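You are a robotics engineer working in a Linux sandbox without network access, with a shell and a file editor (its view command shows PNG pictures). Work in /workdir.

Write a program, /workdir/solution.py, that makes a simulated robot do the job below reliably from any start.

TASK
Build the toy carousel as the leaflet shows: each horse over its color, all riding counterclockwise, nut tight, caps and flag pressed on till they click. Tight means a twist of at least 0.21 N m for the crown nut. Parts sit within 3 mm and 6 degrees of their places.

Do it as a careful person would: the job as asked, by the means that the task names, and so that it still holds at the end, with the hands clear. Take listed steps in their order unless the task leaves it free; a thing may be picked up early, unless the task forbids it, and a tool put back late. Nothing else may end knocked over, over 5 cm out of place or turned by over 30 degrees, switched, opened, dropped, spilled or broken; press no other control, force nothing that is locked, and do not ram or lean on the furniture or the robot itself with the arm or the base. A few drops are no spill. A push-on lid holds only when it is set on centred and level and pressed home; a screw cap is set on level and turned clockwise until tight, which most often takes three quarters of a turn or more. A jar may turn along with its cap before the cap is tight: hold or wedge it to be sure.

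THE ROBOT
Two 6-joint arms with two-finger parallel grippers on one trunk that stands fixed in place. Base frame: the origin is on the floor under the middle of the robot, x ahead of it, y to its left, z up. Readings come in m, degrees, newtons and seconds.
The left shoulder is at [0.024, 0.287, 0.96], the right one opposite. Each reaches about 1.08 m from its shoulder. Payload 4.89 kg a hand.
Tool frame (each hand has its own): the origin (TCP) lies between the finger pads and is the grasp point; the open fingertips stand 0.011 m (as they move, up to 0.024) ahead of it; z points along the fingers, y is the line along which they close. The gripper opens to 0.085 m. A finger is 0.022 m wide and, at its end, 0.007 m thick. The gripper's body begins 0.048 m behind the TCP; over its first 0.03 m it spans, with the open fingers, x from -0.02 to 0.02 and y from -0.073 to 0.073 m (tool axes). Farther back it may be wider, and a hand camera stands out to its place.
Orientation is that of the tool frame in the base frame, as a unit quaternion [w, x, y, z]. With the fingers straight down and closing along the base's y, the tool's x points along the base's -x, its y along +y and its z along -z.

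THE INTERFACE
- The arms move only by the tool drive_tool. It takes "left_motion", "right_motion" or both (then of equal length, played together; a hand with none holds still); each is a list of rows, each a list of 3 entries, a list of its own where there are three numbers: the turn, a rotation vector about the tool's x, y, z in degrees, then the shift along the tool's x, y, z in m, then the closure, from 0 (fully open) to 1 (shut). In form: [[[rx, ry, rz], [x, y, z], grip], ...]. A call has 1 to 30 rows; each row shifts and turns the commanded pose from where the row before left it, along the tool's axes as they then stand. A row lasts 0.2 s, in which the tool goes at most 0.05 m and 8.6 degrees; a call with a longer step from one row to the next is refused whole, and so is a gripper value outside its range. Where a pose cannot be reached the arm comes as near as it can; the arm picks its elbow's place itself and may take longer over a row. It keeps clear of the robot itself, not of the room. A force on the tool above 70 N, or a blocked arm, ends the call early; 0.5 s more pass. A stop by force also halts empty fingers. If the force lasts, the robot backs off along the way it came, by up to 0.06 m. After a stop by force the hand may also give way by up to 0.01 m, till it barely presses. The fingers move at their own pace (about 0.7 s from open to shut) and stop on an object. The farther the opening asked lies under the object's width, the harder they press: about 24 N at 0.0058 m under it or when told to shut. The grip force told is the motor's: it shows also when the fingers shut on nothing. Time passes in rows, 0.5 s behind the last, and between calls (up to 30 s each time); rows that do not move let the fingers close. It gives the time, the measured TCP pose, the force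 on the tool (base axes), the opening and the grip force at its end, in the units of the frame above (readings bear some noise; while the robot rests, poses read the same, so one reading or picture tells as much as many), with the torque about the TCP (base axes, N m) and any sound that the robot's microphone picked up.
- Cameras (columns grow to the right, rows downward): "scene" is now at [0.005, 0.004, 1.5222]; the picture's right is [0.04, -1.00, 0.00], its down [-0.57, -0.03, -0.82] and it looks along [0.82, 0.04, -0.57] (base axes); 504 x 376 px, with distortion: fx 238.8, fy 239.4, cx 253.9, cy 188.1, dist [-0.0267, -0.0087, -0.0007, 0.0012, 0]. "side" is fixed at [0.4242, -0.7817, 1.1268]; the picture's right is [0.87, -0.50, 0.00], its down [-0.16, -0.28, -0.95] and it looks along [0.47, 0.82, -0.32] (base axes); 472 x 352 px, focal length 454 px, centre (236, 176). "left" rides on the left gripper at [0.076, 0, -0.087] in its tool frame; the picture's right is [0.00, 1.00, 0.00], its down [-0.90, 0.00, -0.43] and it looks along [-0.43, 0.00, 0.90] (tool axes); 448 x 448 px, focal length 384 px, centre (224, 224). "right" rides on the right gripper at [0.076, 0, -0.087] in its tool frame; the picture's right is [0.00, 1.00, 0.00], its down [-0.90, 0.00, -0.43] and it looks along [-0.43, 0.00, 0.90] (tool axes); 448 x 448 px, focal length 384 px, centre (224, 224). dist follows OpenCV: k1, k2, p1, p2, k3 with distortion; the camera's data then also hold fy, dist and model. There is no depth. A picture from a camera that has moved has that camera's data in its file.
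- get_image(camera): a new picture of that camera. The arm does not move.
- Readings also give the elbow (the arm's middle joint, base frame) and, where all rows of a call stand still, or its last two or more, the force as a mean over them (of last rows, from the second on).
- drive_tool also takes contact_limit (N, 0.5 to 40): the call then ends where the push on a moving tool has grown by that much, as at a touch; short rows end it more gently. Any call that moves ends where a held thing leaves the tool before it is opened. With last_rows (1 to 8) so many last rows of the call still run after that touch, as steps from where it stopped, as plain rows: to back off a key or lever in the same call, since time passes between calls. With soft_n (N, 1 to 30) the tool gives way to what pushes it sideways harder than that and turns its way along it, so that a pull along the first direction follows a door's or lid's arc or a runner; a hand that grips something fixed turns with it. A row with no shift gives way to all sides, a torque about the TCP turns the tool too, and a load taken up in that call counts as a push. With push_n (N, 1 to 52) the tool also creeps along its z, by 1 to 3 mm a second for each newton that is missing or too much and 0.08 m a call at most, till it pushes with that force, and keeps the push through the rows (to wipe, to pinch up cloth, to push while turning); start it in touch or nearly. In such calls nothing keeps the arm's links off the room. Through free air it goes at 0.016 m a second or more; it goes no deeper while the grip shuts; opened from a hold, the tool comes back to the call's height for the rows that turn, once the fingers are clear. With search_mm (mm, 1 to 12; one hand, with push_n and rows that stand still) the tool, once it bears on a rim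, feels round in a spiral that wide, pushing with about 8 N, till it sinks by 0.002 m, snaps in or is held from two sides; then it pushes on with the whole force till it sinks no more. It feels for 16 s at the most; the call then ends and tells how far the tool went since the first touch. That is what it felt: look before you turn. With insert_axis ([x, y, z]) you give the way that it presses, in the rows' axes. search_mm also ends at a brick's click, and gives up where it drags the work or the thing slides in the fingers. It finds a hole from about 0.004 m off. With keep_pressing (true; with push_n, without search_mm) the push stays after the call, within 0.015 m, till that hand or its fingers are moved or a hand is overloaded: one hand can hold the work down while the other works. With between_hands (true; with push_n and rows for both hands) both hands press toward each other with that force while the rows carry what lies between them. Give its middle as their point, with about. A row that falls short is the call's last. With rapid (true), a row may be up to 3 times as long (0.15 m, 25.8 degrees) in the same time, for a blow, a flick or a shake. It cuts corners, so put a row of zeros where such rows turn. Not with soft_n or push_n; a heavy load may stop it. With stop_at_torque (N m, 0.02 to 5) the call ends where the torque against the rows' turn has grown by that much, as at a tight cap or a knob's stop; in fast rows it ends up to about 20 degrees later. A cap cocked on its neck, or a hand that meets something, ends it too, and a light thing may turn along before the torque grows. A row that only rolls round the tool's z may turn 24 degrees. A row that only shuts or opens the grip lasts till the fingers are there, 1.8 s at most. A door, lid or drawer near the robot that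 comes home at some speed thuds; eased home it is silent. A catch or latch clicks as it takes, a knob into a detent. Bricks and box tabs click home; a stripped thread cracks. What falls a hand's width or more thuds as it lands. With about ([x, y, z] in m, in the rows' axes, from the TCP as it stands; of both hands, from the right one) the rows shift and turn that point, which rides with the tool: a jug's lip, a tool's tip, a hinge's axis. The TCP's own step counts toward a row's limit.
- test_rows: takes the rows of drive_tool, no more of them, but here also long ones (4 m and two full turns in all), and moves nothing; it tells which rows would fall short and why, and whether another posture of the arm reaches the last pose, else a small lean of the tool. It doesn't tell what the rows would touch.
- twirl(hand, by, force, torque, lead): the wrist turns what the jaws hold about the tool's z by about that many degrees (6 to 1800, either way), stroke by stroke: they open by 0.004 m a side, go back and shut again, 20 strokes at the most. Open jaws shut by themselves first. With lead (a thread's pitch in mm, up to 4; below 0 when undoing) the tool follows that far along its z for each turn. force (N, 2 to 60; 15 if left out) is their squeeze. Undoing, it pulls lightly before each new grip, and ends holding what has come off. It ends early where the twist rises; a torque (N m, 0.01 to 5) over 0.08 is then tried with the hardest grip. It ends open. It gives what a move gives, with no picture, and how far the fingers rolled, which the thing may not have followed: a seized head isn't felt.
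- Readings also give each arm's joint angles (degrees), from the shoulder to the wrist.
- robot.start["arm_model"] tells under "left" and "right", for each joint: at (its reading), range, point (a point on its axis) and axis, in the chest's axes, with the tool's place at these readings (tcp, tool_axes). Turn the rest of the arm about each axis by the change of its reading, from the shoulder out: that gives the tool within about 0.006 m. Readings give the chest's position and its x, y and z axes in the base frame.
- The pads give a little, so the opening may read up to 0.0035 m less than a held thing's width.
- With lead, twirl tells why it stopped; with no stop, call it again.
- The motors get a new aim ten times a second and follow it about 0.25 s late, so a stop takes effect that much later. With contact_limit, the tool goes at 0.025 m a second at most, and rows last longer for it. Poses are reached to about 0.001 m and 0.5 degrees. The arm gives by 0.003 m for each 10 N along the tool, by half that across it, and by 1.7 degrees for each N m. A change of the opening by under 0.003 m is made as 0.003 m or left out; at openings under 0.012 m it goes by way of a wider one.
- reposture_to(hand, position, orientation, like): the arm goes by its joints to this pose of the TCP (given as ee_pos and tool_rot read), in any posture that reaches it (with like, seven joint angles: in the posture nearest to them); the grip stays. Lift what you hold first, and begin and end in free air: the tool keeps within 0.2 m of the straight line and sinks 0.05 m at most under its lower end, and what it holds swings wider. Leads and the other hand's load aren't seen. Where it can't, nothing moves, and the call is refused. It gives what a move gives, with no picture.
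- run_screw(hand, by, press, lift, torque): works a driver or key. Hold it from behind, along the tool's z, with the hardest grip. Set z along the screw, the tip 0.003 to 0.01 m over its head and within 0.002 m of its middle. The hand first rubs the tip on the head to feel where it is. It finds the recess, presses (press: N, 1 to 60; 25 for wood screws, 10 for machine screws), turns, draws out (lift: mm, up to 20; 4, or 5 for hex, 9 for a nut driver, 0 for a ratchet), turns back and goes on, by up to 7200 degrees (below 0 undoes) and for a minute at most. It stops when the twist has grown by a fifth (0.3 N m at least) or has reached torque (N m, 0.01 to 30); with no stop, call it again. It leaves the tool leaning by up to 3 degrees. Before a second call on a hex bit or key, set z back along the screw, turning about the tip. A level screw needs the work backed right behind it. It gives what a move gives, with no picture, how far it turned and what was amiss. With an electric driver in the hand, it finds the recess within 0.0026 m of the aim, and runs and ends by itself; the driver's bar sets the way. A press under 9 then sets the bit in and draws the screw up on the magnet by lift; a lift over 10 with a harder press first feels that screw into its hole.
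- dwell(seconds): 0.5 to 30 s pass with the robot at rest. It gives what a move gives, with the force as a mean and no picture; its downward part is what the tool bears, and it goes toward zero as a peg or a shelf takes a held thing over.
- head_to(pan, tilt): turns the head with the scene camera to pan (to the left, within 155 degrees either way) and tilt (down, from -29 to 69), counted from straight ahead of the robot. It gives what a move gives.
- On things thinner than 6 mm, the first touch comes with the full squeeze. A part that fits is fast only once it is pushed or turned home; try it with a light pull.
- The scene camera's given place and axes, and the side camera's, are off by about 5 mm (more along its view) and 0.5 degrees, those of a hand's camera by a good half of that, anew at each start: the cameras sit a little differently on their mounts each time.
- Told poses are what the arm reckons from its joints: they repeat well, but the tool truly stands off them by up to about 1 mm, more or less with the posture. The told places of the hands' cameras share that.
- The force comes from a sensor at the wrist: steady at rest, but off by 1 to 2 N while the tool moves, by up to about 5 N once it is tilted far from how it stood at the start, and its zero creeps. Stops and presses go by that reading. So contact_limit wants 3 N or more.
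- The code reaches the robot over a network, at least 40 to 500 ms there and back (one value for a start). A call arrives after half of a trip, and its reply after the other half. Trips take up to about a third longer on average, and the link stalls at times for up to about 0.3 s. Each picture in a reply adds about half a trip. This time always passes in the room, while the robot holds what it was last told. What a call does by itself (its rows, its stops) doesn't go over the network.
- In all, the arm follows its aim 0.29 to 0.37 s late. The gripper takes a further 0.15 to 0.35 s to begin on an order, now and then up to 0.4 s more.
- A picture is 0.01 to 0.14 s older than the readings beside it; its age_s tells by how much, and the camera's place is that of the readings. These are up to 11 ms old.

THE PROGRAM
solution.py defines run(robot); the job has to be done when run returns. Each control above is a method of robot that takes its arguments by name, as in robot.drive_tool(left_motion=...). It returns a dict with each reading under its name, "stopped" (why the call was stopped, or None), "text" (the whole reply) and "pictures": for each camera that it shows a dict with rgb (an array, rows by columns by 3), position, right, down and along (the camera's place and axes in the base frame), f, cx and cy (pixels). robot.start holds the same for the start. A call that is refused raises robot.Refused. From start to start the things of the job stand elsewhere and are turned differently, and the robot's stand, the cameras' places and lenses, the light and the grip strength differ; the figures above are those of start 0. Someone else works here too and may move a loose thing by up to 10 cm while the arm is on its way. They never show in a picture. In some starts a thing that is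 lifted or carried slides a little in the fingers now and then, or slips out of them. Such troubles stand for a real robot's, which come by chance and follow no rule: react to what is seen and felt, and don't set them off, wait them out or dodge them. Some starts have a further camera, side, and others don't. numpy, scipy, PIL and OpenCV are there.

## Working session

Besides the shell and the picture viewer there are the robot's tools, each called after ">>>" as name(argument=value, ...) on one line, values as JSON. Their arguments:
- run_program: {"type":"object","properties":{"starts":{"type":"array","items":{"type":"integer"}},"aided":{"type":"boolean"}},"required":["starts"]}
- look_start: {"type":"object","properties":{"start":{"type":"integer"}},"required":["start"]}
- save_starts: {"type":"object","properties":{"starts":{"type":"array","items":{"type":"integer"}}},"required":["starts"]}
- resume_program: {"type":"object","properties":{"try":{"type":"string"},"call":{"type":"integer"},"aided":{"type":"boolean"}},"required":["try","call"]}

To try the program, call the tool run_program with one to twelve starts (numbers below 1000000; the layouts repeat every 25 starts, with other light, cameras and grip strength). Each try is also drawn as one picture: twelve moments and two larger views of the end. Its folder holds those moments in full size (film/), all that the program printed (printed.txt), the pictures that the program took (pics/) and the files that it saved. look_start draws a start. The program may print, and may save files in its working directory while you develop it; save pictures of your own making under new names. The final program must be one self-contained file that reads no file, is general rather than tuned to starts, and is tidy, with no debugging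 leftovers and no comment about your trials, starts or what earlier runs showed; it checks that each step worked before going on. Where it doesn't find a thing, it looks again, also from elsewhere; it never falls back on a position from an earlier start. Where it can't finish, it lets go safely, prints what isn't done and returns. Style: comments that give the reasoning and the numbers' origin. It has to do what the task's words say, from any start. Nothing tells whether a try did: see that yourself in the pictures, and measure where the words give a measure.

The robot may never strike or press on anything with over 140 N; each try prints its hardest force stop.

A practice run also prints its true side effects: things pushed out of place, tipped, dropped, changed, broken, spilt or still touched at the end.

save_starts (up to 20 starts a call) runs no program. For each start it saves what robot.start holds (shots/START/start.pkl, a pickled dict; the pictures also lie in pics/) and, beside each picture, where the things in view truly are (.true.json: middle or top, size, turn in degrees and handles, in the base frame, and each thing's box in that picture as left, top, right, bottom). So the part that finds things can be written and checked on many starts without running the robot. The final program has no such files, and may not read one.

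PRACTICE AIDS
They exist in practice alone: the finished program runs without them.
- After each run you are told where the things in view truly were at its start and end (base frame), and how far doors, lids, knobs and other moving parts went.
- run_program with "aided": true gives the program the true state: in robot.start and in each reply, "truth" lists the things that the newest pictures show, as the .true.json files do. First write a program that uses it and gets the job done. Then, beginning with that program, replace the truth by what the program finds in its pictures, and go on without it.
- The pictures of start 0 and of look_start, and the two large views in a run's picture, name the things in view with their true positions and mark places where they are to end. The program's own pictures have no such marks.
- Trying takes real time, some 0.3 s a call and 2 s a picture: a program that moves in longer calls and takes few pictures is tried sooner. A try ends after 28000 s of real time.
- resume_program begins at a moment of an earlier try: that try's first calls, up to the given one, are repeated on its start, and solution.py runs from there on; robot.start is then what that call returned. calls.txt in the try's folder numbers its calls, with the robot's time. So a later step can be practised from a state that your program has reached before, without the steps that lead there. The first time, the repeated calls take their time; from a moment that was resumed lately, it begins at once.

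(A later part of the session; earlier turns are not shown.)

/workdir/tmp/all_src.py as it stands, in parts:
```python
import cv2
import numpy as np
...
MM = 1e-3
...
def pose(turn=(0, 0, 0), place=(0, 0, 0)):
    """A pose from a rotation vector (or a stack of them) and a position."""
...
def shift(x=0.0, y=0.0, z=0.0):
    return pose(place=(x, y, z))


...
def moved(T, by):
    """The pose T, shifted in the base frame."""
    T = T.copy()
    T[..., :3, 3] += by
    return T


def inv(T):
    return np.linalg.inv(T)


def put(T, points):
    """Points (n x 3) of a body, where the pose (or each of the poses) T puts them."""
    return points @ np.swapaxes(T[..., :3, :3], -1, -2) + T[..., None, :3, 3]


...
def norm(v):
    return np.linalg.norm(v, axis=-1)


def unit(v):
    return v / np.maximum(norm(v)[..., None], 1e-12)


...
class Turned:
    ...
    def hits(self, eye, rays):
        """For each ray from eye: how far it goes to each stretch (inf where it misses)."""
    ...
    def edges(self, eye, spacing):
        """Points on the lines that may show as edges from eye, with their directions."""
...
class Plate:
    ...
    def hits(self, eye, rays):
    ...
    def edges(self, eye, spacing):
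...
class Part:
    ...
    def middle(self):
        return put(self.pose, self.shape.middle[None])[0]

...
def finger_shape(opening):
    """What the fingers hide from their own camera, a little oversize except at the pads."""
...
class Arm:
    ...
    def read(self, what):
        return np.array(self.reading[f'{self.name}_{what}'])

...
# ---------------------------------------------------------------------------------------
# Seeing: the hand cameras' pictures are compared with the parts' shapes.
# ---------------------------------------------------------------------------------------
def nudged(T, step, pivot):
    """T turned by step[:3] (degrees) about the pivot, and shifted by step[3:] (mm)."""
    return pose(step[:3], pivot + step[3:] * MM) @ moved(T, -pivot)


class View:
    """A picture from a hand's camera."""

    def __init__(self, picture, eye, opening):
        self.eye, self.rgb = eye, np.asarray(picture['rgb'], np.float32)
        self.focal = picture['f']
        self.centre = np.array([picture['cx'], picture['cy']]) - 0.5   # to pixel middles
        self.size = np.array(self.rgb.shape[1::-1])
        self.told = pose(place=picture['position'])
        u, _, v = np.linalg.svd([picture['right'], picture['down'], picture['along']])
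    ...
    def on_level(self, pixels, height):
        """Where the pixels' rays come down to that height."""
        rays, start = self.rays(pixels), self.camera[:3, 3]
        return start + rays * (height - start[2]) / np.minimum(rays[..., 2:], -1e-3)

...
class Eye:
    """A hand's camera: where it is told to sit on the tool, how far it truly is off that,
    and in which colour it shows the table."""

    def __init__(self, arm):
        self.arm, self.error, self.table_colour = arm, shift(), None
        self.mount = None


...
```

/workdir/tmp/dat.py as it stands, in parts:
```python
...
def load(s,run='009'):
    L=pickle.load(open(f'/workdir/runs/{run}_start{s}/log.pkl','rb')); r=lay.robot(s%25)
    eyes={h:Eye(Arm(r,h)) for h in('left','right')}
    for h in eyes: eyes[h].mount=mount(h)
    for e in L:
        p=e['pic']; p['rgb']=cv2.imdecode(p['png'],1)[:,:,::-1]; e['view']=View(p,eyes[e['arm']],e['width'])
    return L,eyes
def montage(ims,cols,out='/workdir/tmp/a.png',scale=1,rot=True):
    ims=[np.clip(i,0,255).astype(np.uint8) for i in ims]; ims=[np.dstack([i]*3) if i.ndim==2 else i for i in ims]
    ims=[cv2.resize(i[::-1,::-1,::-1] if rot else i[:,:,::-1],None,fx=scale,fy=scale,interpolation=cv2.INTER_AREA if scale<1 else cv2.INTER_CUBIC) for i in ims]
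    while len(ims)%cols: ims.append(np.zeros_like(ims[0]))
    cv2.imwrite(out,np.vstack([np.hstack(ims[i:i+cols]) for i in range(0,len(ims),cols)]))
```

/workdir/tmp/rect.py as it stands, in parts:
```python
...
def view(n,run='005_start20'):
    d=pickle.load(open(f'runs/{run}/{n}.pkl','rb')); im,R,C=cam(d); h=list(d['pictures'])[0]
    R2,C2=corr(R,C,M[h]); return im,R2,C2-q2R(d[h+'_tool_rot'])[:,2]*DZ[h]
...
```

```bash
cd /workdir; cat src/e_plan.py; cat dev/e6.py; cat tmp/dat.py tmp/lay.py
```

```text
# ---------------------------------------------------------------------------------------
# Planning: which hand takes a part how, and by which way it goes.
# ---------------------------------------------------------------------------------------

# Where the pads may meet each kind of part (mm): the point, the part's width there, the
# turn of the closing line about the bore, and how far the tips may go past the point.
# A horse is taken by its flanks; by chest and tail only when it lies on its side.
HOLDS = {
    'column': [((0, 0, 94), 38, 0, (10,))],
    'pole': [((0, 0, 97), 7.8, 0, (9, 5))],
    'horse': [((0, 0, 30), 16, 0, (8,)), ((-2, 0, 15), 60, 90, (8, 4))],
    'cap': [((0, 0, 7.5), 17.5, 0, (5, 3.5, 2))],
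    'canopy': [((0, 0, 52), 30, 0, (5, 3))],
    'nut': [((0, 0, 7.5), 28, 0, (5, 3.5, 2))],
    'flag': [((0, 0, 9), 21, 0, (6, 4, 2.5))],
    'deck': [((0, 0, 75), 7.8, 0, (10,))],
}
ROOM = 14 * MM          # the fingers go down this much wider than the part,
RELEASE = 9 * MM        # and let go by this much
STEEPEST = 56           # degrees from straight down; beyond it the wrist nears the table
HEADINGS = np.arange(0, 360, 10.0)


class Move:
    """One carry: the arm, its tool pose at the pick, and the part's pose afterwards."""

    def __init__(self, cost, arm, pick, width, to):
        self.cost, self.arm, self.pick, self.width, self.to = cost, arm, pick, width, to


def grasps(kind):
    """Yields, for each hold and each pitch about the closing line, the part's width and
    tool poses in the part's frame with their costs, the fullest contact first."""
    for point, width, turn, depths in HOLDS[kind]:
        for angle in np.arange(-175, 181, 7.5) + 2.5:
            ways = sorted((abs(x) / 12 + (depths[0] - d) / 4 + turn / 90, x, d)
                          for x in (0, -3, 3, -6, 6) for d in depths)
            cost, x, depth = np.array(ways).T
            on_pad = np.c_[x * MM, 0 * x, fingertip(width * MM) - depth * MM]
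            yield width * MM, tool_at(np.array(point) * MM, turn, angle) @ pose(place=-on_pad), cost


def level_spins(T, part, turn):
    """Turns about the bore by which a part at T can be taken with a level closing line."""
    if part.kind == 'horse':
        return np.array([0.0, 180.0])
    if abs(T[2, 2]) > 0.9:
        return HEADINGS
    return bearing(T[2, :2]) - turn + np.array([0.0, 180.0])


class Planner:
    def __init__(self, arms, parts):
        self.arms, self.parts = arms, parts
        self.table = None       # the height of its top
        self.outline = None     # its outline, as far as it was seen

    def posts(self, *without):
        held = [arm.load for arm in self.arms]
        return np.vstack([np.zeros((0, 4))] + [
            p.posts() for p in self.parts if p.pose is not None and p not in (*without, *held)])

    def gaps(self, arm, joints, balls, posts):
        """The least gap to things and to the table, for each posture."""
        T, links = arm.posture(joints)
        centres = np.concatenate([put(T, balls[:, :3]), links], -2)
        radii = np.r_[balls[:, 3], np.full(links.shape[-2], 0.07)]
        return clearance(centres, radii, posts), (centres[..., 2] - radii).min(-1) - self.table

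    def rate(self, arm, T, openings, posts, rise=0.0):
        """The cost of tool poses: inf where the arm can't stand there or rise from there."""
        joints, above = arm.joints(T), arm.joints(moved(T, rise * UP))
        tilt = 180 - lean(T)
        # The other arm waits beyond 0.45 m on its own side, and a wall may be near.
        wrist = -arm.side * (T[:, 1, 3] - arm.hand * T[:, 1, 2])
        fine = (arm.reaches(joints) & arm.reaches(above) & (tilt < STEEPEST)
                & (abs(joints[:, 5] - above[:, 5]) < 90) & (wrist > -0.28) & (wrist < 0.72))
        cost = np.full(len(T), np.inf)
        if fine.any():
            balls = np.vstack([hand_balls(w) for w in openings])
            gap, floor = self.gaps(arm, joints[fine], balls, posts)
            elbow = np.minimum(joints[fine, 2], above[fine, 2] + 5)
            # A camera on the upper side of a leaning hand sees little past the held part.
            cost[fine] = np.where(
                (gap > 1.5 * MM) & (floor > 1.2 * MM),
                (tilt[fine] / 35) ** 2 + 2 * np.maximum(T[fine, 2, 0], 0)
                + (np.maximum(32 - elbow, 0) / 14) ** 2 + (np.maximum(9 - gap / MM, 0) / 4) ** 2
                + (joints[fine, 5] / 200) ** 2 + np.maximum(-wrist[fine], 0) * 3, np.inf)
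        return cost

    def carry(self, part, start, to, rise, arms=None):
        """The best way to take a part from the pose start to the pose to in one grasp.
        rise is how far above its new place it has to come in."""
        others = self.posts(part)
        ghost = Part(part.kind, part.shape, part.colour)
        ghost.pose = start
        around = np.vstack([others, ghost.posts()])
        best = None
        for width, holds, costs in grasps(part.kind):
            turn = bearing(holds[0, :2, 1]) - 90
            picks = start @ spin(level_spins(start, part, turn))
            places = to @ spin(level_spins(to, part, turn))
            pads = hand_balls(width)[:15]
            for one, other in ([(slice(k, k + 1),) * 2 for k in (0, 1)] if part.kind == 'horse'
                               else [(a, b) for a in halves(picks) for b in halves(places)]):
                ends = np.array([picks[one][0], places[other][0]])[:, None] @ holds
                if lean(ends).min() < 180 - STEEPEST or abs(ends[..., 2, 1]).max() > 0.15:
                    continue
                # The pads must stay off the table; small parts may be let go 3 mm high.
                low = (put(ends, pads[:, :3])[..., 2] - pads[:, 3]).min(-1) - self.table
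                fit = np.flatnonzero((low[0] > 1.8 * MM) & (low[1] > -1.2 * MM))
                if not len(fit):
                    continue
                hold, raised = holds[fit[0]], max(1.8 * MM - low[1, fit[0]], 0) * UP
                for arm in arms or self.arms:
                    a = self.rate(arm, picks[one] @ hold, (width + ROOM,), around, 0.05)
                    if a.min() + costs[fit[0]] >= (best.cost if best else np.inf):
                        continue
                    b = self.rate(arm, moved(places[other], raised) @ hold,
                                  (width, width + RELEASE), others, rise)
                    cost = a.min() + 1.5 * b.min() + costs[fit[0]]
                    if cost < (best.cost if best else np.inf):
                        best = Move(cost, arm, picks[one][a.argmin()] @ hold, width,
                                    moved(to, raised))
        return best

    def climb(self, arm, T, height):
        """Postures that raise the tool: straight up as far as the arm reaches, and from
        there by the shoulder alone, which swings it up and a little back."""
        count = int(np.ceil(height / 0.03))
        joints = arm.joints(moved(np.repeat(T[None], count + 1, 0),
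                                  np.linspace(0, height, count + 1)[:, None] * UP))
        for i in range(1, count + 1):
            if not arm.reaches(joints[i]) or abs(joints[i] - joints[i - 1]).max() > 30:
                swing = np.degrees(height / count / (arm.upper + arm.fore))
                joints[i] = joints[i - 1] - swing * np.array([0, 1, 0, 1, 0, 0])
        return joints

    def route(self, arm, goal, opening):
        """Tool poses to goal: up, across and down, no higher than it takes to pass
        everything by 12 mm. What slips out of the fingers then doesn't fall far."""
        balls = [hand_balls(arm.opening), hand_balls(opening)]
        if arm.load:
            load = arm.load.shape.balls
            balls.append(np.c_[put(arm.grasp, load[:, :3]), load[:, 3]])
        balls, posts = np.vstack(balls), self.posts()
        if np.isnan(arm.joints(np.array([arm.aim, goal]))).any():
            raise Trouble('out of reach')
        heights = (0, 0.02, 0.045, 0.075, 0.11, 0.15, 0.2, 0.26)
        for first, last in sorted(((a, b) for a in heights for b in heights), key=sum):
            up, down = self.climb(arm, arm.aim, first), self.climb(arm, goal, last)[::-1]
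            ends = self.gaps(arm, np.array([up[-1], down[0]]), balls, posts)
            if np.min(ends) < 12 * MM:
                continue
            across = arm.sweep(up[-1], down[0])
            way = np.linspace(up[-1], down[0], 3 * len(across) + 1)
            if np.min(self.gaps(arm, way, balls, posts)) < 12 * MM:
                continue
            # A row of rest at each corner keeps the lagging arm from cutting it.
            poses = [arm.aim]
            for joints in [*up[1:], *up[1:][-1:], *across, *down[:-1][:1], *down[1:]]:
                poses += arm.line(arm.posture(joints)[0], start=poses[-1])
            return poses[1:]
        raise Trouble('no free way')


def halves(poses):
    """A lying part's two spins are grasps of different tilt; a standing one's are alike."""
    return [slice(None)] if len(poses) > 2 else [slice(0, 1), slice(1, 2)]

import pickle
CAM_ALONG=np.array([-0.4304,0,0.9026])
def viewpoint(target,dist,heading,tilt):
    T=tool_at((0,0,0),heading,tilt); R=T[:3,:3]
    return moved(T,np.array(target)-R@CAM_ALONG*dist-R@CAMERA_PLACE)
def run(robot):
    arms=[Arm(robot,'left'),Arm(robot,'right')]; L,R=arms
    log=[]; seen={}
    def note(t):
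        for a in t or []: seen[(a['name'],tuple(a['centre']))]=a
    def pic(arm,tag,**kw):
        r=robot.get_image(camera=arm.name); p=dict(r['pictures'][arm.name]); p['png']=cv2.imencode('.png',p.pop('rgb')[:,:,::-1])[1]
        log.append(dict(tag=tag,arm=arm.name,pic=p,truth=r.get('truth'),tool=arm.measured(),aim=arm.aim,width=float(arm.read('gripper_width')),time=arm.reading['time_s'],**kw))
        pickle.dump(log,open('log.pkl','wb')); return r.get('truth') or []
    truth=robot.start['truth']
    parts=[]; hc=iter(COLOURS); idx={}
    def tp(a): return moved(spin(a['yaw']),np.r_[a['centre'][:2],a['foot_top_z'][0]])
    for i,a in enumerate(truth):
        n=a['name']; P=tp(a)
        if 'deck' in n: p=Part('deck',DECK,'wood')
        elif 'column' in n: p=Part('column',COLUMN,'cream')
        elif 'canopy' in n: p=Part('canopy',CANOPY,'stripes')
        elif 'cap' in n: p=Part('cap',CAP,'red')
        elif 'pole' in n: p=Part('pole',POLE,'gold')
        elif 'horse' in n: c=next(hc); p=Part('horse',horse_shape(c),c,c+' horse'); P=P@shift(-0.001)
        else: continue
        p.pose=P; p.tn=n; parts.append(p)
    K=lambda k:[p for p in parts if p.kind==k]
    print({k:len(K(k)) for k in('deck','column','pole','horse','cap','canopy')})
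    po=np.array([p.pose[:3,3] for p in K('pole')]); r=Part('rack',RACK,'wood'); d=po[np.argmax(po[:,1])]-po[np.argmin(po[:,1])]
    r.pose=moved(spin(bearing(d)),np.r_[po.mean(0)[:2],0.74]); parts.append(r)
    P=Planner(arms,parts); P.table=0.74; deck=K('deck')[0]
    def go(arm,T,opening=None):
        opening=arm.opening if opening is None else opening
        way=P.route(arm,T,opening); arm.opening=opening; s=arm.play(way)
        if s: print('STOP',s,arm.reading['text'][-300:],arm.reading['time_s'])
        return s
    def park(arm): go(arm,tool_at((0.48,-0.52*arm.side,1.04)),WIDE_OPEN)
    def mine(p,t,near):
        c=[a for a in t if a['name']==p.tn]
        return min(c,key=lambda a:norm(np.array(a['centre'])-near)) if c else None
    park(R)
    for arm in arms:
        s=-arm.side
        for x,y,z,h,t in [(0.66,0.44,1.06,0,0),(0.66,0.14,1.06,0,0),(0.82,0.15,1.05,-10,8),(0.83,0.42,1.05,10,8)][:3+(s<0)]:
            go(arm,tool_at((x,s*y,z),h*s,t)); pic(arm,'survey')
        b=bearing(deck.pose[:3,3]-arm.base)
        for h,t in[(-80,0),(-45,25),(0,35),(45,25),(80,0),(0,0)]:
            for dist in(0.29,0.32,0.35):
                T=viewpoint(deck.pose[:3,3]+0.03*UP,dist,b+h,t)
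                if np.isfinite(P.rate(arm,T[None],(0.085,),P.posts()+[0,0,0.01,0.01])[0]): go(arm,T); pic(arm,'deck'); break
            else: print('skip',arm.name,h,t)
        park(arm)
    last=None
    todo=K('column')+K('horse')[:3]+K('pole')[1:2]+K('cap')[:2]+K('canopy')
    for p in todo:
      for attempt in range(3):
        m=P.carry(p,p.pose,p.pose,0.05)
        if m is None: print('no plan',p.name); break
        arm=m.arm
        if last not in(None,arm): park(last)
        last=arm
        def shifted(t):
            a=mine(p,t,p.middle())
            if a is None: return False
            n=tp(a)@shift(-0.001*(p.kind=='horse'))
            if norm(n[:2,3]-p.pose[:2,3])>0.003: print('MOVED',p.name,p.pose[:3,3].round(3),a,arm.reading['time_s']); p.pose=n; return True
        go(arm,moved(m.pick,0.06*UP),m.width+ROOM)
        if shifted(pic(arm,'pre',part=p.name)): robot.dwell(seconds=2); shifted(pic(arm,'pre',part=p.name)); continue
        arm.aim=arm.measured(); s=arm.play(arm.line(m.pick,0.015))
        if s: print('STOP',s)
        if shifted(pic(arm,'at',part=p.name)): arm.play(arm.line(moved(arm.aim,0.06*UP))); continue
        arm.set_opening(0); arm.load=p; arm.grasp=inv(arm.measured())@p.pose; at=arm.aim
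        def report(tag):
            t=pic(arm,tag,part=p.name,grasp=arm.grasp); T=arm.measured()@arm.grasp; c=put(T,p.shape.middle[None])[0]; a=mine(p,t,c)
            e=None if a is None else ((np.array(a['centre'])-c)/MM).round(1)
            odd=a is None or norm(e)>2.5 or abs(a['tilt']-lean(T))>1.5
            print('ODD' if odd else '   ',p.name,tag,'t',arm.reading['time_s'],'w',arm.read('gripper_width'),'ff',arm.read('finger_force'),e,a and a['tilt'],round(lean(T),1),[l for l in arm.reading['text'].split('\n') if 'heard' in l])
            return a
        report('closed')
        def lost(s):
            if not s and arm.read('gripper_width')>m.width-0.005: return False
            print('LOST',p.name,s,arm.reading['text']); robot.dwell(seconds=2); print([a for a in pic(arm,'lost',part=p.name) if a['name']==p.tn]); arm.load=None; c=arm.measured()[:3,3]; p.pose=None
            for h in(-40,0,40):
                try: go(arm,viewpoint((c[0],c[1],0.74),0.33,bearing(c-arm.base)+h,5),WIDE_OPEN); print([a for a in pic(arm,'lost',part=p.name) if a['name']==p.tn])
                except Trouble as e: print(e)
            return True
        s=arm.play(arm.line(moved(arm.aim,0.05*UP),0.025))
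        if lost(s): break
        report('lifted')
        T=moved(at,np.r_[0.68-at[0,3],-0.1*arm.side-at[1,3],0.13]) if p.kind!='canopy' else moved(at,(-0.05,0,0.2))
        if lost(go(arm,T)): break
        report('carried')
        if lost(go(arm,moved(at,0.04*UP))): break
        a=report('back')
        s=arm.play(arm.line(moved(at,-0.001*UP),0.004),contact_limit=4); print('   set',s and 'contact',((arm.measured()[:3,3]-at[:3,3])/MM).round(1))
        arm.set_opening(m.width+RELEASE); arm.load=None
        arm.play(arm.line(moved(arm.aim,0.06*UP))); a=mine(p,pic(arm,'after',part=p.name),p.middle()); print('   after',a and (a['centre'],a['tilt']))
        break
import pickle,sys,types,glob
sys.path.insert(0,'/workdir/tmp'); import lay
import numpy as np,cv2
SRC=('a_geom','b_shapes','c_arm','d_sight','e_plan')
exec(compile(''.join(open(f'/workdir/src/{f}.py').read() for f in SRC),'/workdir/tmp/all_src.py','exec'))
open('/workdir/tmp/all_src.py','w').write(''.join(open(f'/workdir/src/{f}.py').read() for f in SRC))
np.set_printoptions(precision=2,suppress=True,linewidth=170)
def mount(h):
    T=pose(place=(0.0763,0,-0.087 if h=='left' else -0.0862)); a=np.array([-0.4304,0,0.9026]); a/=norm(a); r=np.array([0,1.,0]); T[:3,:3]=np.c_[r,np.cross(a,r),a]; return T
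def load(s,run='009'):
    L=pickle.load(open(f'/workdir/runs/{run}_start{s}/log.pkl','rb')); r=lay.robot(s%25)
    eyes={h:Eye(Arm(r,h)) for h in('left','right')}
    for h in eyes: eyes[h].mount=mount(h)
    for e in L:
        p=e['pic']; p['rgb']=cv2.imdecode(p['png'],1)[:,:,::-1]; e['view']=View(p,eyes[e['arm']],e['width'])
    return L,eyes
def montage(ims,cols,out='/workdir/tmp/a.png',scale=1,rot=True):
    ims=[np.clip(i,0,255).astype(np.uint8) for i in ims]; ims=[np.dstack([i]*3) if i.ndim==2 else i for i in ims]
    ims=[cv2.resize(i[::-1,::-1,::-1] if rot else i[:,:,::-1],None,fx=scale,fy=scale,interpolation=cv2.INTER_AREA if scale<1 else cv2.INTER_CUBIC) for i in ims]
    while len(ims)%cols: ims.append(np.zeros_like(ims[0]))
    cv2.imwrite(out,np.vstack([np.hstack(ims[i:i+cols]) for i in range(0,len(ims),cols)]))
import pickle,json,types,numpy as np
def truth_of(s):
    seen={}
    for c in('scene','side','left','right'):
        try: t=json.load(open(f'/workdir/shots/{s}/pics/000_{c}.true.json'))
        except FileNotFoundError: continue
        if isinstance(t,dict): t=t.get('things',t)
        for a in t: seen.setdefault((a['name'],tuple(a['centre'])),a)
    return list(seen.values())
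def layout(G,s,T=None):
    T=T or truth_of(s); Part,spin,moved=G['Part'],G['spin'],G['moved']; parts=[]; hc=iter(G['COLOURS'])
    for a in T:
        n=a['name']; P=moved(spin(a['yaw']),np.r_[a['centre'][:2],a['foot_top_z'][0]])
        if 'deck' in n: p=Part('deck',G['DECK'],'wood')
        elif 'column' in n: p=Part('column',G['COLUMN'],'cream')
        elif 'canopy' in n: p=Part('canopy',G['CANOPY'],'stripes')
        elif 'cap' in n: p=Part('cap',G['CAP'],'red')
        elif 'pole' in n: p=Part('pole',G['POLE'],'gold')
        elif 'horse' in n: c=next(hc); p=Part('horse',G['horse_shape'](c),c,c+' horse'); P=P@G['shift'](-0.001)
        else: print('?',n); continue
        p.pose=P; parts.append(p)
    po=np.array([p.pose[:3,3] for p in parts if p.kind=='pole']); r=Part('rack',G['RACK'],'wood'); d=po[np.argmax(po[:,1])]-po[np.argmin(po[:,1])]
    r.pose=moved(spin(G['bearing'](d)),np.r_[po.mean(0)[:2],0.74]); parts.append(r)
    return parts
def robot(s): return types.SimpleNamespace(start=pickle.load(open(f'/workdir/shots/{s}/start.pkl','rb')))
```

```bash
cd /workdir/tmp; cat > m1.py <<'E'
from dat import *
L,eyes=load(27)
print([(e['tag'],e['arm'][0],e.get('part')) for e in L])
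ims=[e['view'].rgb for e in L if e['tag'] in('survey','deck')]
montage(ims[:12],4,scale=0.9)
E
python m1.py; cat ba.py | head -80
```

```text
[('survey', 'l', None), ('survey', 'l', None), ('survey', 'l', None), ('deck', 'l', None), ('deck', 'l', None), ('deck', 'l', None), ('deck', 'l', None), ('deck', 'l', None), ('deck', 'l', None), ('survey', 'r', None), ('survey', 'r', None), ('survey', 'r', None), ('survey', 'r', None), ('deck', 'r', None), ('deck', 'r', None), ('deck', 'r', None), ('deck', 'r', None), ('pre', 'l', 'column'), ('at', 'l', 'column'), ('closed', 'l', 'column'), ('lifted', 'l', 'column'), ('carried', 'l', 'column'), ('back', 'l', 'column'), ('after', 'l', 'column'), ('pre', 'r', 'pink horse'), ('at', 'r', 'pink horse'), ('closed', 'r', 'pink horse'), ('lifted', 'r', 'pink horse'), ('carried', 'r', 'pink horse'), ('back', 'r', 'pink horse'), ('after', 'r', 'pink horse'), ('pre', 'r', 'blue horse'), ('at', 'r', 'blue horse'), ('closed', 'r', 'blue horse'), ('lifted', 'r', 'blue horse'), ('carried', 'r', 'blue horse'), ('back', 'r', 'blue horse'), ('after', 'r', 'blue horse'), ('pre', 'r', 'yellow horse'), ('at', 'r', 'yellow horse'), ('closed', 'r', 'yellow horse'), ('lifted', 'r', 'yellow horse'), ('carried', 'r', 'yellow horse'), ('back', 'r', 'yellow horse'), ('after', 'r', 'yellow horse'), ('pre', 'r', 'pole'), ('at', 'r', 'pole'), ('closed', 'r', 'pole'), ('lifted', 'r', 'pole'), ('carried', 'r', 'pole'), ('back', 'r', 'pole'), ('after', 'r', 'pole'), ('pre', 'r', 'cap'), ('at', 'r', 'cap'), ('closed', 'r', 'cap'), ('lifted', 'r', 'cap'), ('carried', 'r', 'cap'), ('back', 'r', 'cap'), ('after', 'r', 'cap'), ('pre', 'r', 'cap'), ('at', 'r', 'cap'), ('closed', 'r', 'cap'), ('lifted', 'r', 'cap'), ('carried', 'r', 'cap'), ('back', 'r', 'cap'), ('after',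 'r', 'cap'), ('pre', 'l', 'canopy'), ('at', 'l', 'canopy'), ('closed', 'l', 'canopy'), ('lifted', 'l', 'canopy'), ('carried', 'l', 'canopy'), ('back', 'l', 'canopy'), ('after', 'l', 'canopy')]
import sys,glob,pickle,cv2,numpy as np
sys.path.insert(0,'dev')
from xlib import *
from scipy.optimize import least_squares
from scipy import ndimage as ni
def cam(d):
    h=list(d['pictures'])[0]; p=d['pictures'][h]
    R=np.stack([p['right'],p['down'],p['along']],1); u,_,vt=np.linalg.svd(R)
    return p['rgb'],u@vt,np.array(p['position'])
def proj(R,C,P,f=384.2,c=223.5):
    q=(P-C)@R; return q[...,:2]/q[...,2:]*f+c
def corr(R,C,m): return R@Rot.from_rotvec(m[:3]).as_matrix(),C+R@m[3:6]
def ring(c,r,n=48):
    a=np.arange(n)*2*np.pi/n; return np.stack([c[0]+r*np.cos(a),c[1]+r*np.sin(a),c[2]+0*a],1)
def discs(g):
    return [np.array([g[0]+g[4]*np.cos(g[3]+k*2*np.pi/5),g[1]+g[4]*np.sin(g[3]+k*2*np.pi/5),g[2]]) for k in range(5)]
def edges(im,uv,n,rng):
    t=np.arange(-rng,rng+.01,0.25); pts=uv[:,None]+t[None,:,None]*n[:,None]
    pr=cv2.remap(im,pts[...,0].astype(np.float32),pts[...,1].astype(np.float32),cv2.INTER_CUBIC)
    g=np.linalg.norm(ni.gaussian_filter1d(pr,3,axis=1,order=1),axis=2)*4
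    k=g[:,2:-2].argmax(1)+2; i=np.arange(len(k)); a,b,c=g[i,k-1],g[i,k],g[i,k+1]
    off=t[k]+0.25*0.5*(a-c)/np.minimum(a-2*b+c,-1e-6)
    return uv+off[:,None]*n,(b>6)&(k>2)&(k<len(t)-3)&(pr.max(2).min(1)>55)&(np.abs(uv-224).max(1)<215)
if __name__=='__main__':
  out={}
  for h,pat in(('left','deckL*'),('right','deckR*')):
    V=[cam(pickle.load(open(f,'rb'))) for f in sorted(glob.glob(f'runs/005_start20/{pat}.pkl'))]
    x=np.r_[np.zeros(6),0.849,0.065,0.772,np.radians(-108),0.072,0.020,384.2]
    # coarse start from the pink disc
    best=None
    im,R,C=V[0]; f=im.astype(float); m=(f[...,0]>f[...,1]*1.25)&(f[...,2]>f[...,1]*1.05)&(f[...,2]>90)
    k,l,st,c=cv2.connectedComponentsWithStats(m.astype(np.uint8)); 
    for i in np.argsort(-st[1:,4])[:2]+1:
        d=R@np.r_[(c[i]-223.5)/384.2,1]; P=C+d*(0.772-C[2])/d[2]
        if np.hypot(*(P[:2]-x[6:8]))<0.1: x[9]=np.arctan2(*(P[:2]-x[6:8])[::-1]); print('pink',np.hypot(*(P[:2]-x[6:8])),np.degrees(x[9]),st[i,4])
    for it,rng in enumerate([12,9,6,4,3,2.5,2.5]):
        obs=[]
        for im,R,C in V:
            R2,C2=corr(R,C,x[:6]); P=np.vstack([ring(c,x[11]) for c in discs(x[6:11])]); uv=proj(R2,C2,P,x[12])
            n=proj(R2,C2,np.vstack([ring(c,x[11]+.001) for c in discs(x[6:11])]),x[12])-uv
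            u3=uv.reshape(5,48,2); t=(np.roll(u3,-1,1)-np.roll(u3,1,1)).reshape(-1,2); nn=np.stack([t[:,1],-t[:,0]],1); nn/=np.linalg.norm(nn,axis=1)[:,None]
            e,ok=edges(im.astype(np.float32),uv,nn,rng); obs.append((e,nn,ok))
        def res(x,split=False):
            P=np.vstack([ring(c,x[11]) for c in discs(x[6:11])]); o=[]
            for (im,R,C),(e,nn,ok) in zip(V,obs):
                o.append((((proj(*corr(R,C,x[:6]),P,x[12])-e)*nn).sum(1))[ok])
            return o if split else np.concatenate(o+[[(x[12]-384.2)*(100 if len(sys.argv)<2 else 0.01)]])
        x=least_squares(res,x,loss='cauchy',f_scale=max(0.3,rng/6),x_scale='jac').x
    print(h,'rot',np.degrees(x[:3]).round(2),'t',(x[3:6]*1000).round(2),'deck',x[6:9].round(4),np.degrees(x[9]).round(2),x[10:].round(5))
    print([ (len(r),np.median(np.abs(r)).round(2)) for r in res(x,True)])
    out[h]=x[:6]
  if len(sys.argv)<2: pickle.dump(out,open('tmp/m20.pkl','wb'))
```

View /workdir/tmp/a.png

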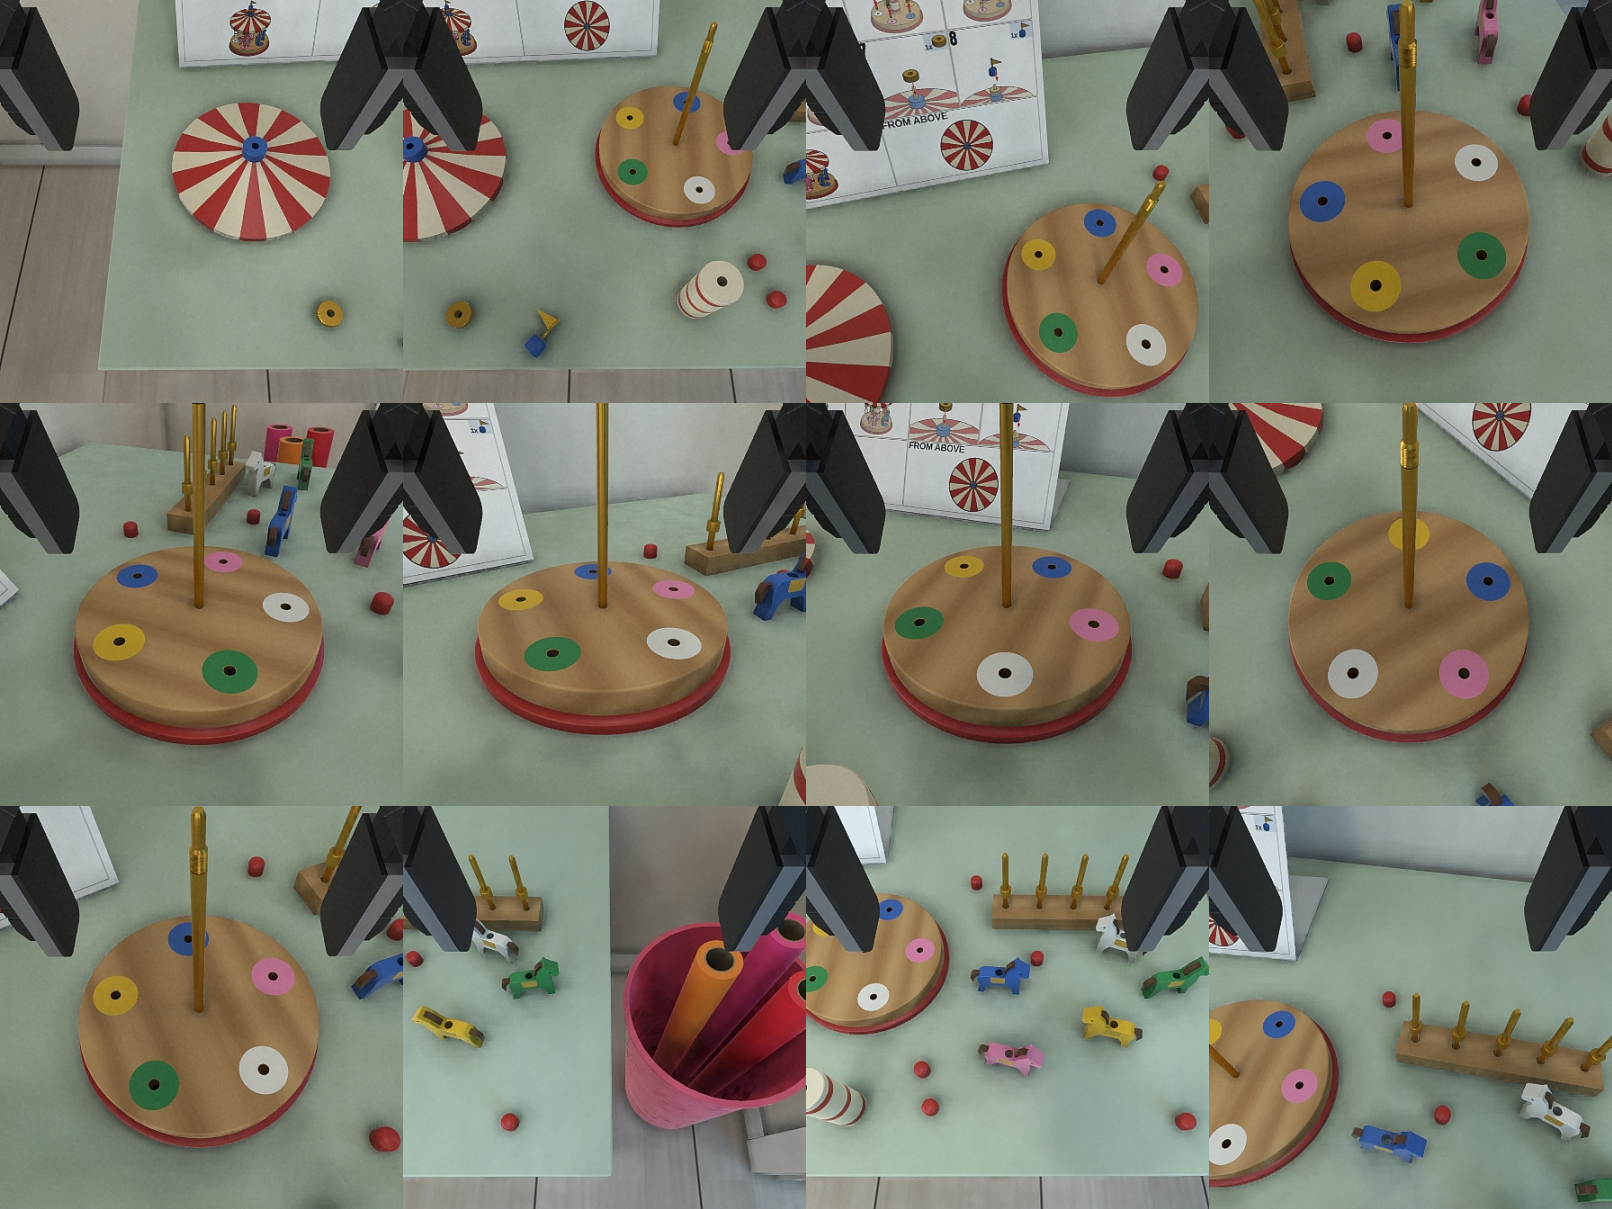

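View /workdir/start0/pics/000_scene.png

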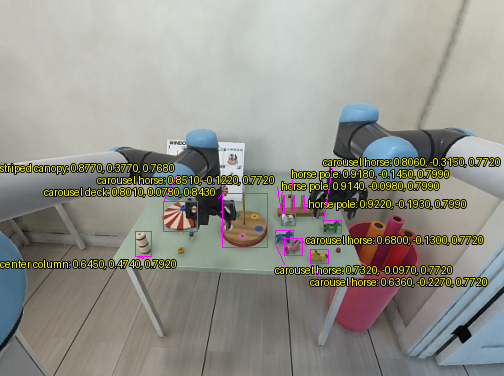

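```bash
cd /workdir; cat > src/d_sight.py <<'E'


# ---------------------------------------------------------------------------------------
# Seeing: the hand cameras' pictures are compared with the parts' shapes.
# ---------------------------------------------------------------------------------------

# Colours are taken as logarithms of their ratio to the table's, which cancels a camera's
# cast. Each has: red less green, blue less green, the spread of that away from grey and
# across, and the least and most brightness. Shine and blur make a colour paler.
PALETTE = {
    'table': (0.00, 0.00, 0.030, 0.030, -0.70, 0.35),
    'white': (0.09, 0.05, 0.040, 0.045, -0.50, 0.60),
    'wood': (0.30, -0.27, 0.080, 0.045, -0.60, 0.30),
    'yellow': (0.30, -0.90, 0.270, 0.120, -0.75, 0.50),
    'red': (0.98, 0.04, 0.270, 0.110, -0.80, 0.35),
    'pink': (0.54, 0.32, 0.140, 0.070, -0.50, 0.50),
    'blue': (-0.35, 0.61, 0.220, 0.090, -0.80, 0.35),
    'green': (-0.62, -0.36, 0.230, 0.080, -0.85, 0.20),
    'dark': (0.22, -0.08, 0.220, 0.180, -4.00, -0.65),
}
GREY = np.array([0.08, 0.07])
SHOWS_AS = {'': ('table',), 'gold': ('yellow',), 'cream': ('white',), 'brown': ('dark',),
            'finger': ('dark',), 'stripes': ('red', 'white'), **{c: (c,) for c in PALETTE}}


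def shows_as(colours):
    """For each of the kit's colours, a row that marks its entries of the palette."""
    names, index = np.unique(colours, return_inverse=True)
    rows = [[c in SHOWS_AS[name] for c in PALETTE] for name in names]
    return np.array(rows, np.float32).reshape(-1, len(PALETTE))[index]


def nudged(T, step, pivot):
    """T turned by step[:3] (degrees) about the pivot, and shifted by step[3:] (mm)."""
    return pose(step[:3], pivot + step[3:] * MM) @ moved(T, -pivot)


def freedom(turn, place, axes=np.eye(3)):
    """How far a pose may be off: turns (degrees) and shifts (mm) along the given axes."""
    return np.kron(np.eye(2), axes) * np.r_[turn, place]


def solve(misses, x, scale, weight):
    """Gauss-Newton steps that make misses(x) (pixels) small. Those far over scale count
    little, and x is in units of its own uncertainty, so zero is its best prior guess."""
    for _ in range(4):
        miss = misses(x)
        slope = np.array([misses(x + step) - miss for step in np.eye(len(x)) * 1e-3]) / 1e-3
        trust = weight / (1 + (miss / scale) ** 2) / scale ** 2
        x = x - np.linalg.solve(slope * trust @ slope.T + np.eye(len(x)), slope * trust @ miss + x)
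    return x


class Eye:
    """A hand's camera: where it is told to sit on the tool, how far it truly is off that,
    and in which colour it shows the table."""

    def __init__(self):
        self.error, self.table_colour = shift(), None
        self.mount, self.count = np.zeros((4, 4)), 0

    def note(self, tool, camera):
        """The tool's readings are noisier than the camera's, so the mount is a mean."""
        self.count += 1
        self.mount += (inv(tool) @ camera - self.mount) / self.count
        self.mount[:3, :3] = Rotation.from_matrix(self.mount[:3, :3]).as_matrix()


class View:
    """A picture from a hand's camera."""

    def __init__(self, picture, eye, opening):
        self.eye, self.rgb = eye, np.asarray(picture['rgb'], np.float32)
        self.focal = picture['f']
        self.centre = np.array([picture['cx'], picture['cy']]) - 0.5   # to pixel middles
        self.size = np.array(self.rgb.shape[1::-1])
        axes = np.transpose([picture['right'], picture['down'], picture['along']])
        self.told = pose(Rotation.from_matrix(axes).as_rotvec(degrees=True), picture['position'])
        self.fingers = finger_shape(opening)

    @property
    def camera(self):
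        return self.told @ self.eye.error

    @property
    def tool(self):
        return self.told @ inv(self.eye.mount)

    @cached_property
    def odds(self):
        """For each pixel, how likely it is to show each colour of the palette."""
        q = np.log((cv2.GaussianBlur(self.rgb, (0, 0), 0.7) + 6) / (self.eye.table_colour + 6))
        hue, light = q[..., ::2] - q[..., 1:2], q.max(-1)
        odds = []
        for u, v, along, across, least, most in PALETTE.values():
            way, off = unit((u, v) - GREY), hue - (u, v)
            miss = ((off @ way / along) ** 2 + (off @ (-way[1], way[0]) / across) ** 2
                    + ((light - np.clip(light, least, most)) / 0.08) ** 2)
            odds.append((1 + miss / 8) ** -5 / (along * across) ** 0.5)
        odds = np.stack(odds, -1)
        return (odds / (odds.sum(-1, keepdims=True) + 1e-3)).astype(np.float32)

    def project(self, points, camera=None):
        camera = self.camera if camera is None else camera
        seen = (points - camera[:3, 3]) @ camera[:3, :3]
        return seen[..., :2] / np.maximum(seen[..., 2:], 1e-3) * self.focal + self.centre

    def rays(self, pixels):
        flat = (pixels - self.centre) / self.focal
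        return unit(np.concatenate([flat, np.ones_like(flat[..., :1])], -1)) @ self.camera[:3, :3].T

    def on_level(self, pixels, height):
        """Where the pixels' rays come down to that height."""
        rays, start = self.rays(pixels), self.camera[:3, 3]
        return start + rays * (height - start[2]) / np.minimum(rays[..., 2:], -1e-3)

    def inside(self, pixels, margin=0):
        return ((pixels >= margin) & (pixels <= self.size - 1 - margin)).all(-1)

    def sample(self, image, pixels):
        """The image's values at pixels (n x m x 2)."""
        return np.stack([cv2.remap(np.ascontiguousarray(image[..., k]), pixels.astype(np.float32),
                                   None, cv2.INTER_LINEAR, borderMode=cv2.BORDER_REPLICATE)
                         for k in range(image.shape[-1])], -1)

    def trace(self, pixels, bodies):
        """The colours that the pixels should show of the bodies, given as (shape, pose), and
        the distances to them."""
        rays, start = self.rays(pixels.reshape(-1, 2)), self.camera[:3, 3]
        colour, distance = np.full(len(rays), '', 'U8'), np.full(len(rays), np.inf)
        for shape, T in bodies:
            eye, local = (start - T[:3, 3]) @ T[:3, :3], rays @ T[:3, :3]
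            to_middle = shape.middle - eye
            near = np.flatnonzero(to_middle @ to_middle - (local @ to_middle) ** 2
                                  < shape.radius ** 2)
            if len(near):
                far = np.hstack([solid.hits(eye, local[near]) for solid in shape.solids])
                nearer = far.min(1) < distance[near]
                near, far = near[nearer], far[nearer]
                distance[near], colour[near] = far.min(1), np.array(shape.colours)[far.argmin(1)]
        return colour.reshape(pixels.shape[:-1]), distance.reshape(pixels.shape[:-1])


class Outline:
    """The edges of a shape at the pose T that should show in a view, and where each truly
    lies within reach (pixels) of there."""

    def __init__(self, view, shape, T, others, reach):
        self.view = view
        eye = put(inv(T), view.camera[None, :3, 3])[0]
        spacing = max(3.5 * norm(eye - shape.middle) / view.focal, shape.radius / 35)
        points, ways = map(np.vstack, zip(*[s.edges(eye, spacing) for s in shape.solids]))
        pixels = view.project(put(T, points))
        normals = unit(view.project(put(T, points + ways * 1e-4)) - pixels)[:, ::-1] * (1, -1)
        # An edge counts if it parts two colours, each 2.5 pixels wide, with nothing before it.
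        probes = pixels[:, None] + np.array([-2.5, -0.4, 0.4, 2.5])[:, None] * normals[:, None]
        own, depth = view.trace(probes, [(shape, T)])
        behind, beyond = view.trace(probes, [*others, (view.fingers, view.tool)])
        colour, distance = np.where(depth < beyond, own, behind), norm(points - eye)
        real = ((own[:, 1] != own[:, 2]) & (colour[:, 0] == colour[:, 1])
                & (colour[:, 2] == colour[:, 3]) & (depth[:, 1:3].min(1) > distance - 6 * MM))
        sides = shows_as(colour[:, 1]), shows_as(colour[:, 2])
        real &= (sides[0] * sides[1]).sum(1) == 0
        keep = real & (beyond.min(1) > distance - 3 * MM) & view.inside(pixels, 4)
        self.share = keep.sum() / max(real.sum(), 1)
        self.points, self.normals, self.expected = points[keep], normals[keep], pixels[keep]
        self.found, self.clear = self.expected, np.zeros(keep.sum())
        if keep.any():
            self.measure([side[keep] for side in sides], depth[keep, 1:3] < np.inf, reach)

    def measure(self, sides, own, reach):
        """Along each normal, the place where the one colour gives way to the other; then,
        close by, the steepest change, which blur doesn't shift."""
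        steps = np.arange(-2 * int(reach + 4), 2 * int(reach + 4) + 1) / 2
        line = self.expected[:, None] + steps[:, None] * self.normals[:, None]
        odds, rgb = self.view.sample(self.view.odds, line), self.view.sample(self.view.rgb, line)
        # The part's own colour is sure; what lies behind it may be unknown.
        weights = (own + 0.4) / (own + 0.4).sum(1, keepdims=True)
        lead = np.einsum('nsc,nc->ns', odds, sides[0] * weights[:, :1] - sides[1] * weights[:, 1:])
        drop = -gaussian_filter1d(lead, 3.0, axis=1, order=1, mode='nearest') * 3.0 * 2.507
        rows = np.arange(len(drop))
        at = np.argmax(drop * (abs(steps) <= reach) * (1 - 0.3 * abs(steps) / reach), axis=1)
        at = np.clip(at, 5, len(steps) - 6)
        change = unit(rgb[rows, at + 5] - rgb[rows, at - 5])
        slope = gaussian_filter1d(np.einsum('nsc,nc->ns', rgb, change), 1.6, axis=1, order=1)
        peak = np.argmax(slope * (abs(steps - steps[at][:, None]) <= 2), axis=1)
        peak = np.clip(peak, 1, len(steps) - 2)
        a, b, c = (slope[rows, peak + k] for k in (-1, 0, 1))
        offset = steps[peak] + np.clip((a - c) / np.minimum(a - 2 * b + c, -1e-6), -1, 1) / 4
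        self.found = self.expected + offset[:, None] * self.normals
        self.clear = np.clip(drop[rows, at] / 0.25 - 0.6, 0, 1)

    def misses(self, T, camera=None):
        pixels = self.view.project(put(T, self.points), camera)
        return ((pixels - self.found) * self.normals).sum(1)

    def weights(self):
        """Neighbouring edge points err alike: together they count as 25 at the most."""
        return self.clear * min(1, 25 / max(self.clear.sum(), 1))

    def support(self, T):
        """The share of the edges that lie where the pose T puts them."""
        if len(self.points) < 8:
            return 0.0
        return float(np.mean(self.clear * np.clip(2.5 - abs(self.misses(T)), 0, 1)))


class Fit:
    """A shape's pose, drawn onto its edges in a view, from the guess T and within free."""

    def __init__(self, view, shape, T, others, free, reach=10, pivot=None):
        pivot = put(T, shape.middle[None])[0] if pivot is None else pivot
        x, self.pose = np.zeros(free.shape[1]), T
        for wide in [r for r in (24, 16, 10, 6, 4, 2.5, 2.5) if r <= reach]:
            outline = Outline(view, shape, self.pose, others, wide)
            x = solve(lambda x: outline.misses(nudged(T, free @ x, pivot)), x,
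                      max(wide / 4, 0.5), outline.weights())
            self.pose = nudged(T, free @ x, pivot)
        self.support, self.share = outline.support(self.pose), outline.share
E
sed -i 's/^import cv2$/from functools import cached_property\n\nimport cv2/' src/a_geom.py; head -8 src/a_geom.py
cd tmp; cat > dat.py <<'E'
import pickle,sys,types,glob,time
sys.path.insert(0,'/workdir/tmp'); import lay
import numpy as np,cv2
SRC=sorted(glob.glob('/workdir/src/[a-y]_*.py'))
open('/workdir/tmp/all_src.py','w').write(''.join(open(f).read() for f in SRC))
exec(compile(open('/workdir/tmp/all_src.py').read(),'/workdir/tmp/all_src.py','exec'))
np.set_printoptions(precision=2,suppress=True,linewidth=170)
def load(s,run='009'):
    L=pickle.load(open(f'/workdir/runs/{run}_start{s}/log.pkl','rb'))
    eyes={h:Eye() for h in('left','right')}
    for e in L:
        p=e['pic']; p['rgb']=cv2.imdecode(p['png'],1)[:,:,::-1]; e['view']=v=View(p,eyes[e['arm']],e['width']); v.eye.note(e['tool'],v.told)
    for h in eyes:
        px=[]
        for e in L:
            if e['arm']==h and e['tag']=='survey':
                v=e['view']; g=np.stack(np.meshgrid(np.arange(0,448,4),np.arange(0,260,4)),-1).reshape(-1,2); w=v.on_level(g,0.74)
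                ok=(w[:,0]>0.62)&(w[:,0]<0.95)&(abs(w[:,1])<0.42); px.append(v.rgb[g[ok,1],g[ok,0]])
        eyes[h].table_colour=np.median(np.vstack(px),0)
    return L,eyes
def montage(ims,cols,out='/workdir/tmp/a.png',scale=1,rot=True):
    ims=[np.clip(i,0,255).astype(np.uint8) for i in ims]; ims=[np.dstack([i]*3) if i.ndim==2 else i for i in ims]
    ims=[cv2.resize(i[::-1,::-1,::-1] if rot else i[:,:,::-1],None,fx=scale,fy=scale,interpolation=cv2.INTER_AREA if scale<1 else cv2.INTER_CUBIC) for i in ims]
    while len(ims)%cols: ims.append(np.zeros_like(ims[0]))
    cv2.imwrite(out,np.vstack([np.hstack(ims[i:i+cols]) for i in range(0,len(ims),cols)]))
RGB=dict(table=(150,190,150),white=(255,255,255),wood=(190,140,80),yellow=(255,230,0),red=(220,0,0),pink=(255,120,200),blue=(0,60,255),green=(0,130,0),dark=(40,40,40))
def labelled(v):
    return v.odds@np.array([RGB[c] for c in PALETTE],float)+(1-v.odds.sum(-1))[...,None]*(0,255,255)
def drawn(v,shape,T,others=(),size=400,pad=14):
    o=Outline(v,shape,T,list(others),2.5); c=v.project(put(T,shape.corners)); lo,hi=np.maximum(c.min(0),0)-pad,np.minimum(c.max(0),447)+pad; m=(lo+hi)/2; k=size/(hi-lo).max()
    A=np.array([[k,0,size/2-k*m[0]],[0,k,size/2-k*m[1]]]); im=cv2.warpAffine(v.rgb,A,(size,size),flags=cv2.INTER_CUBIC).clip(0,255).astype(np.uint8)
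    for p,f,w in zip(o.expected,o.found,o.clear):
        p=(p*k+A[:,2]); f=f*k+A[:,2]; good=w>0.5 and norm(p-f)<1.5*k
        cv2.circle(im,tuple((p*16).astype(int)),20,(0,255,255) if good else (255,0,255),-1,cv2.LINE_AA,4)
    return im
E
cat > m2.py <<'E'
from dat import *
ims=[]
for s,i in((25,1),(26,10),(28,11),(30,10),(33,1),(35,10)):
    L,eyes=load(s); v=[e for e in L if e['tag']=='survey'][i if i<3 else i-6]['view']; t=time.time(); ims+=[v.rgb,labelled(v)]; print(time.time()-t)
montage(ims,4,scale=0.9)
E
python m2.py
```

```text
from functools import cached_property

import cv2
import numpy as np
from scipy.ndimage import gaussian_filter1d
from scipy.spatial.transform import Rotation

MM = 1e-3
0.09645414352416992
0.056925058364868164
0.06015181541442871
0.06507062911987305
0.05818343162536621
0.06339859962463379
```

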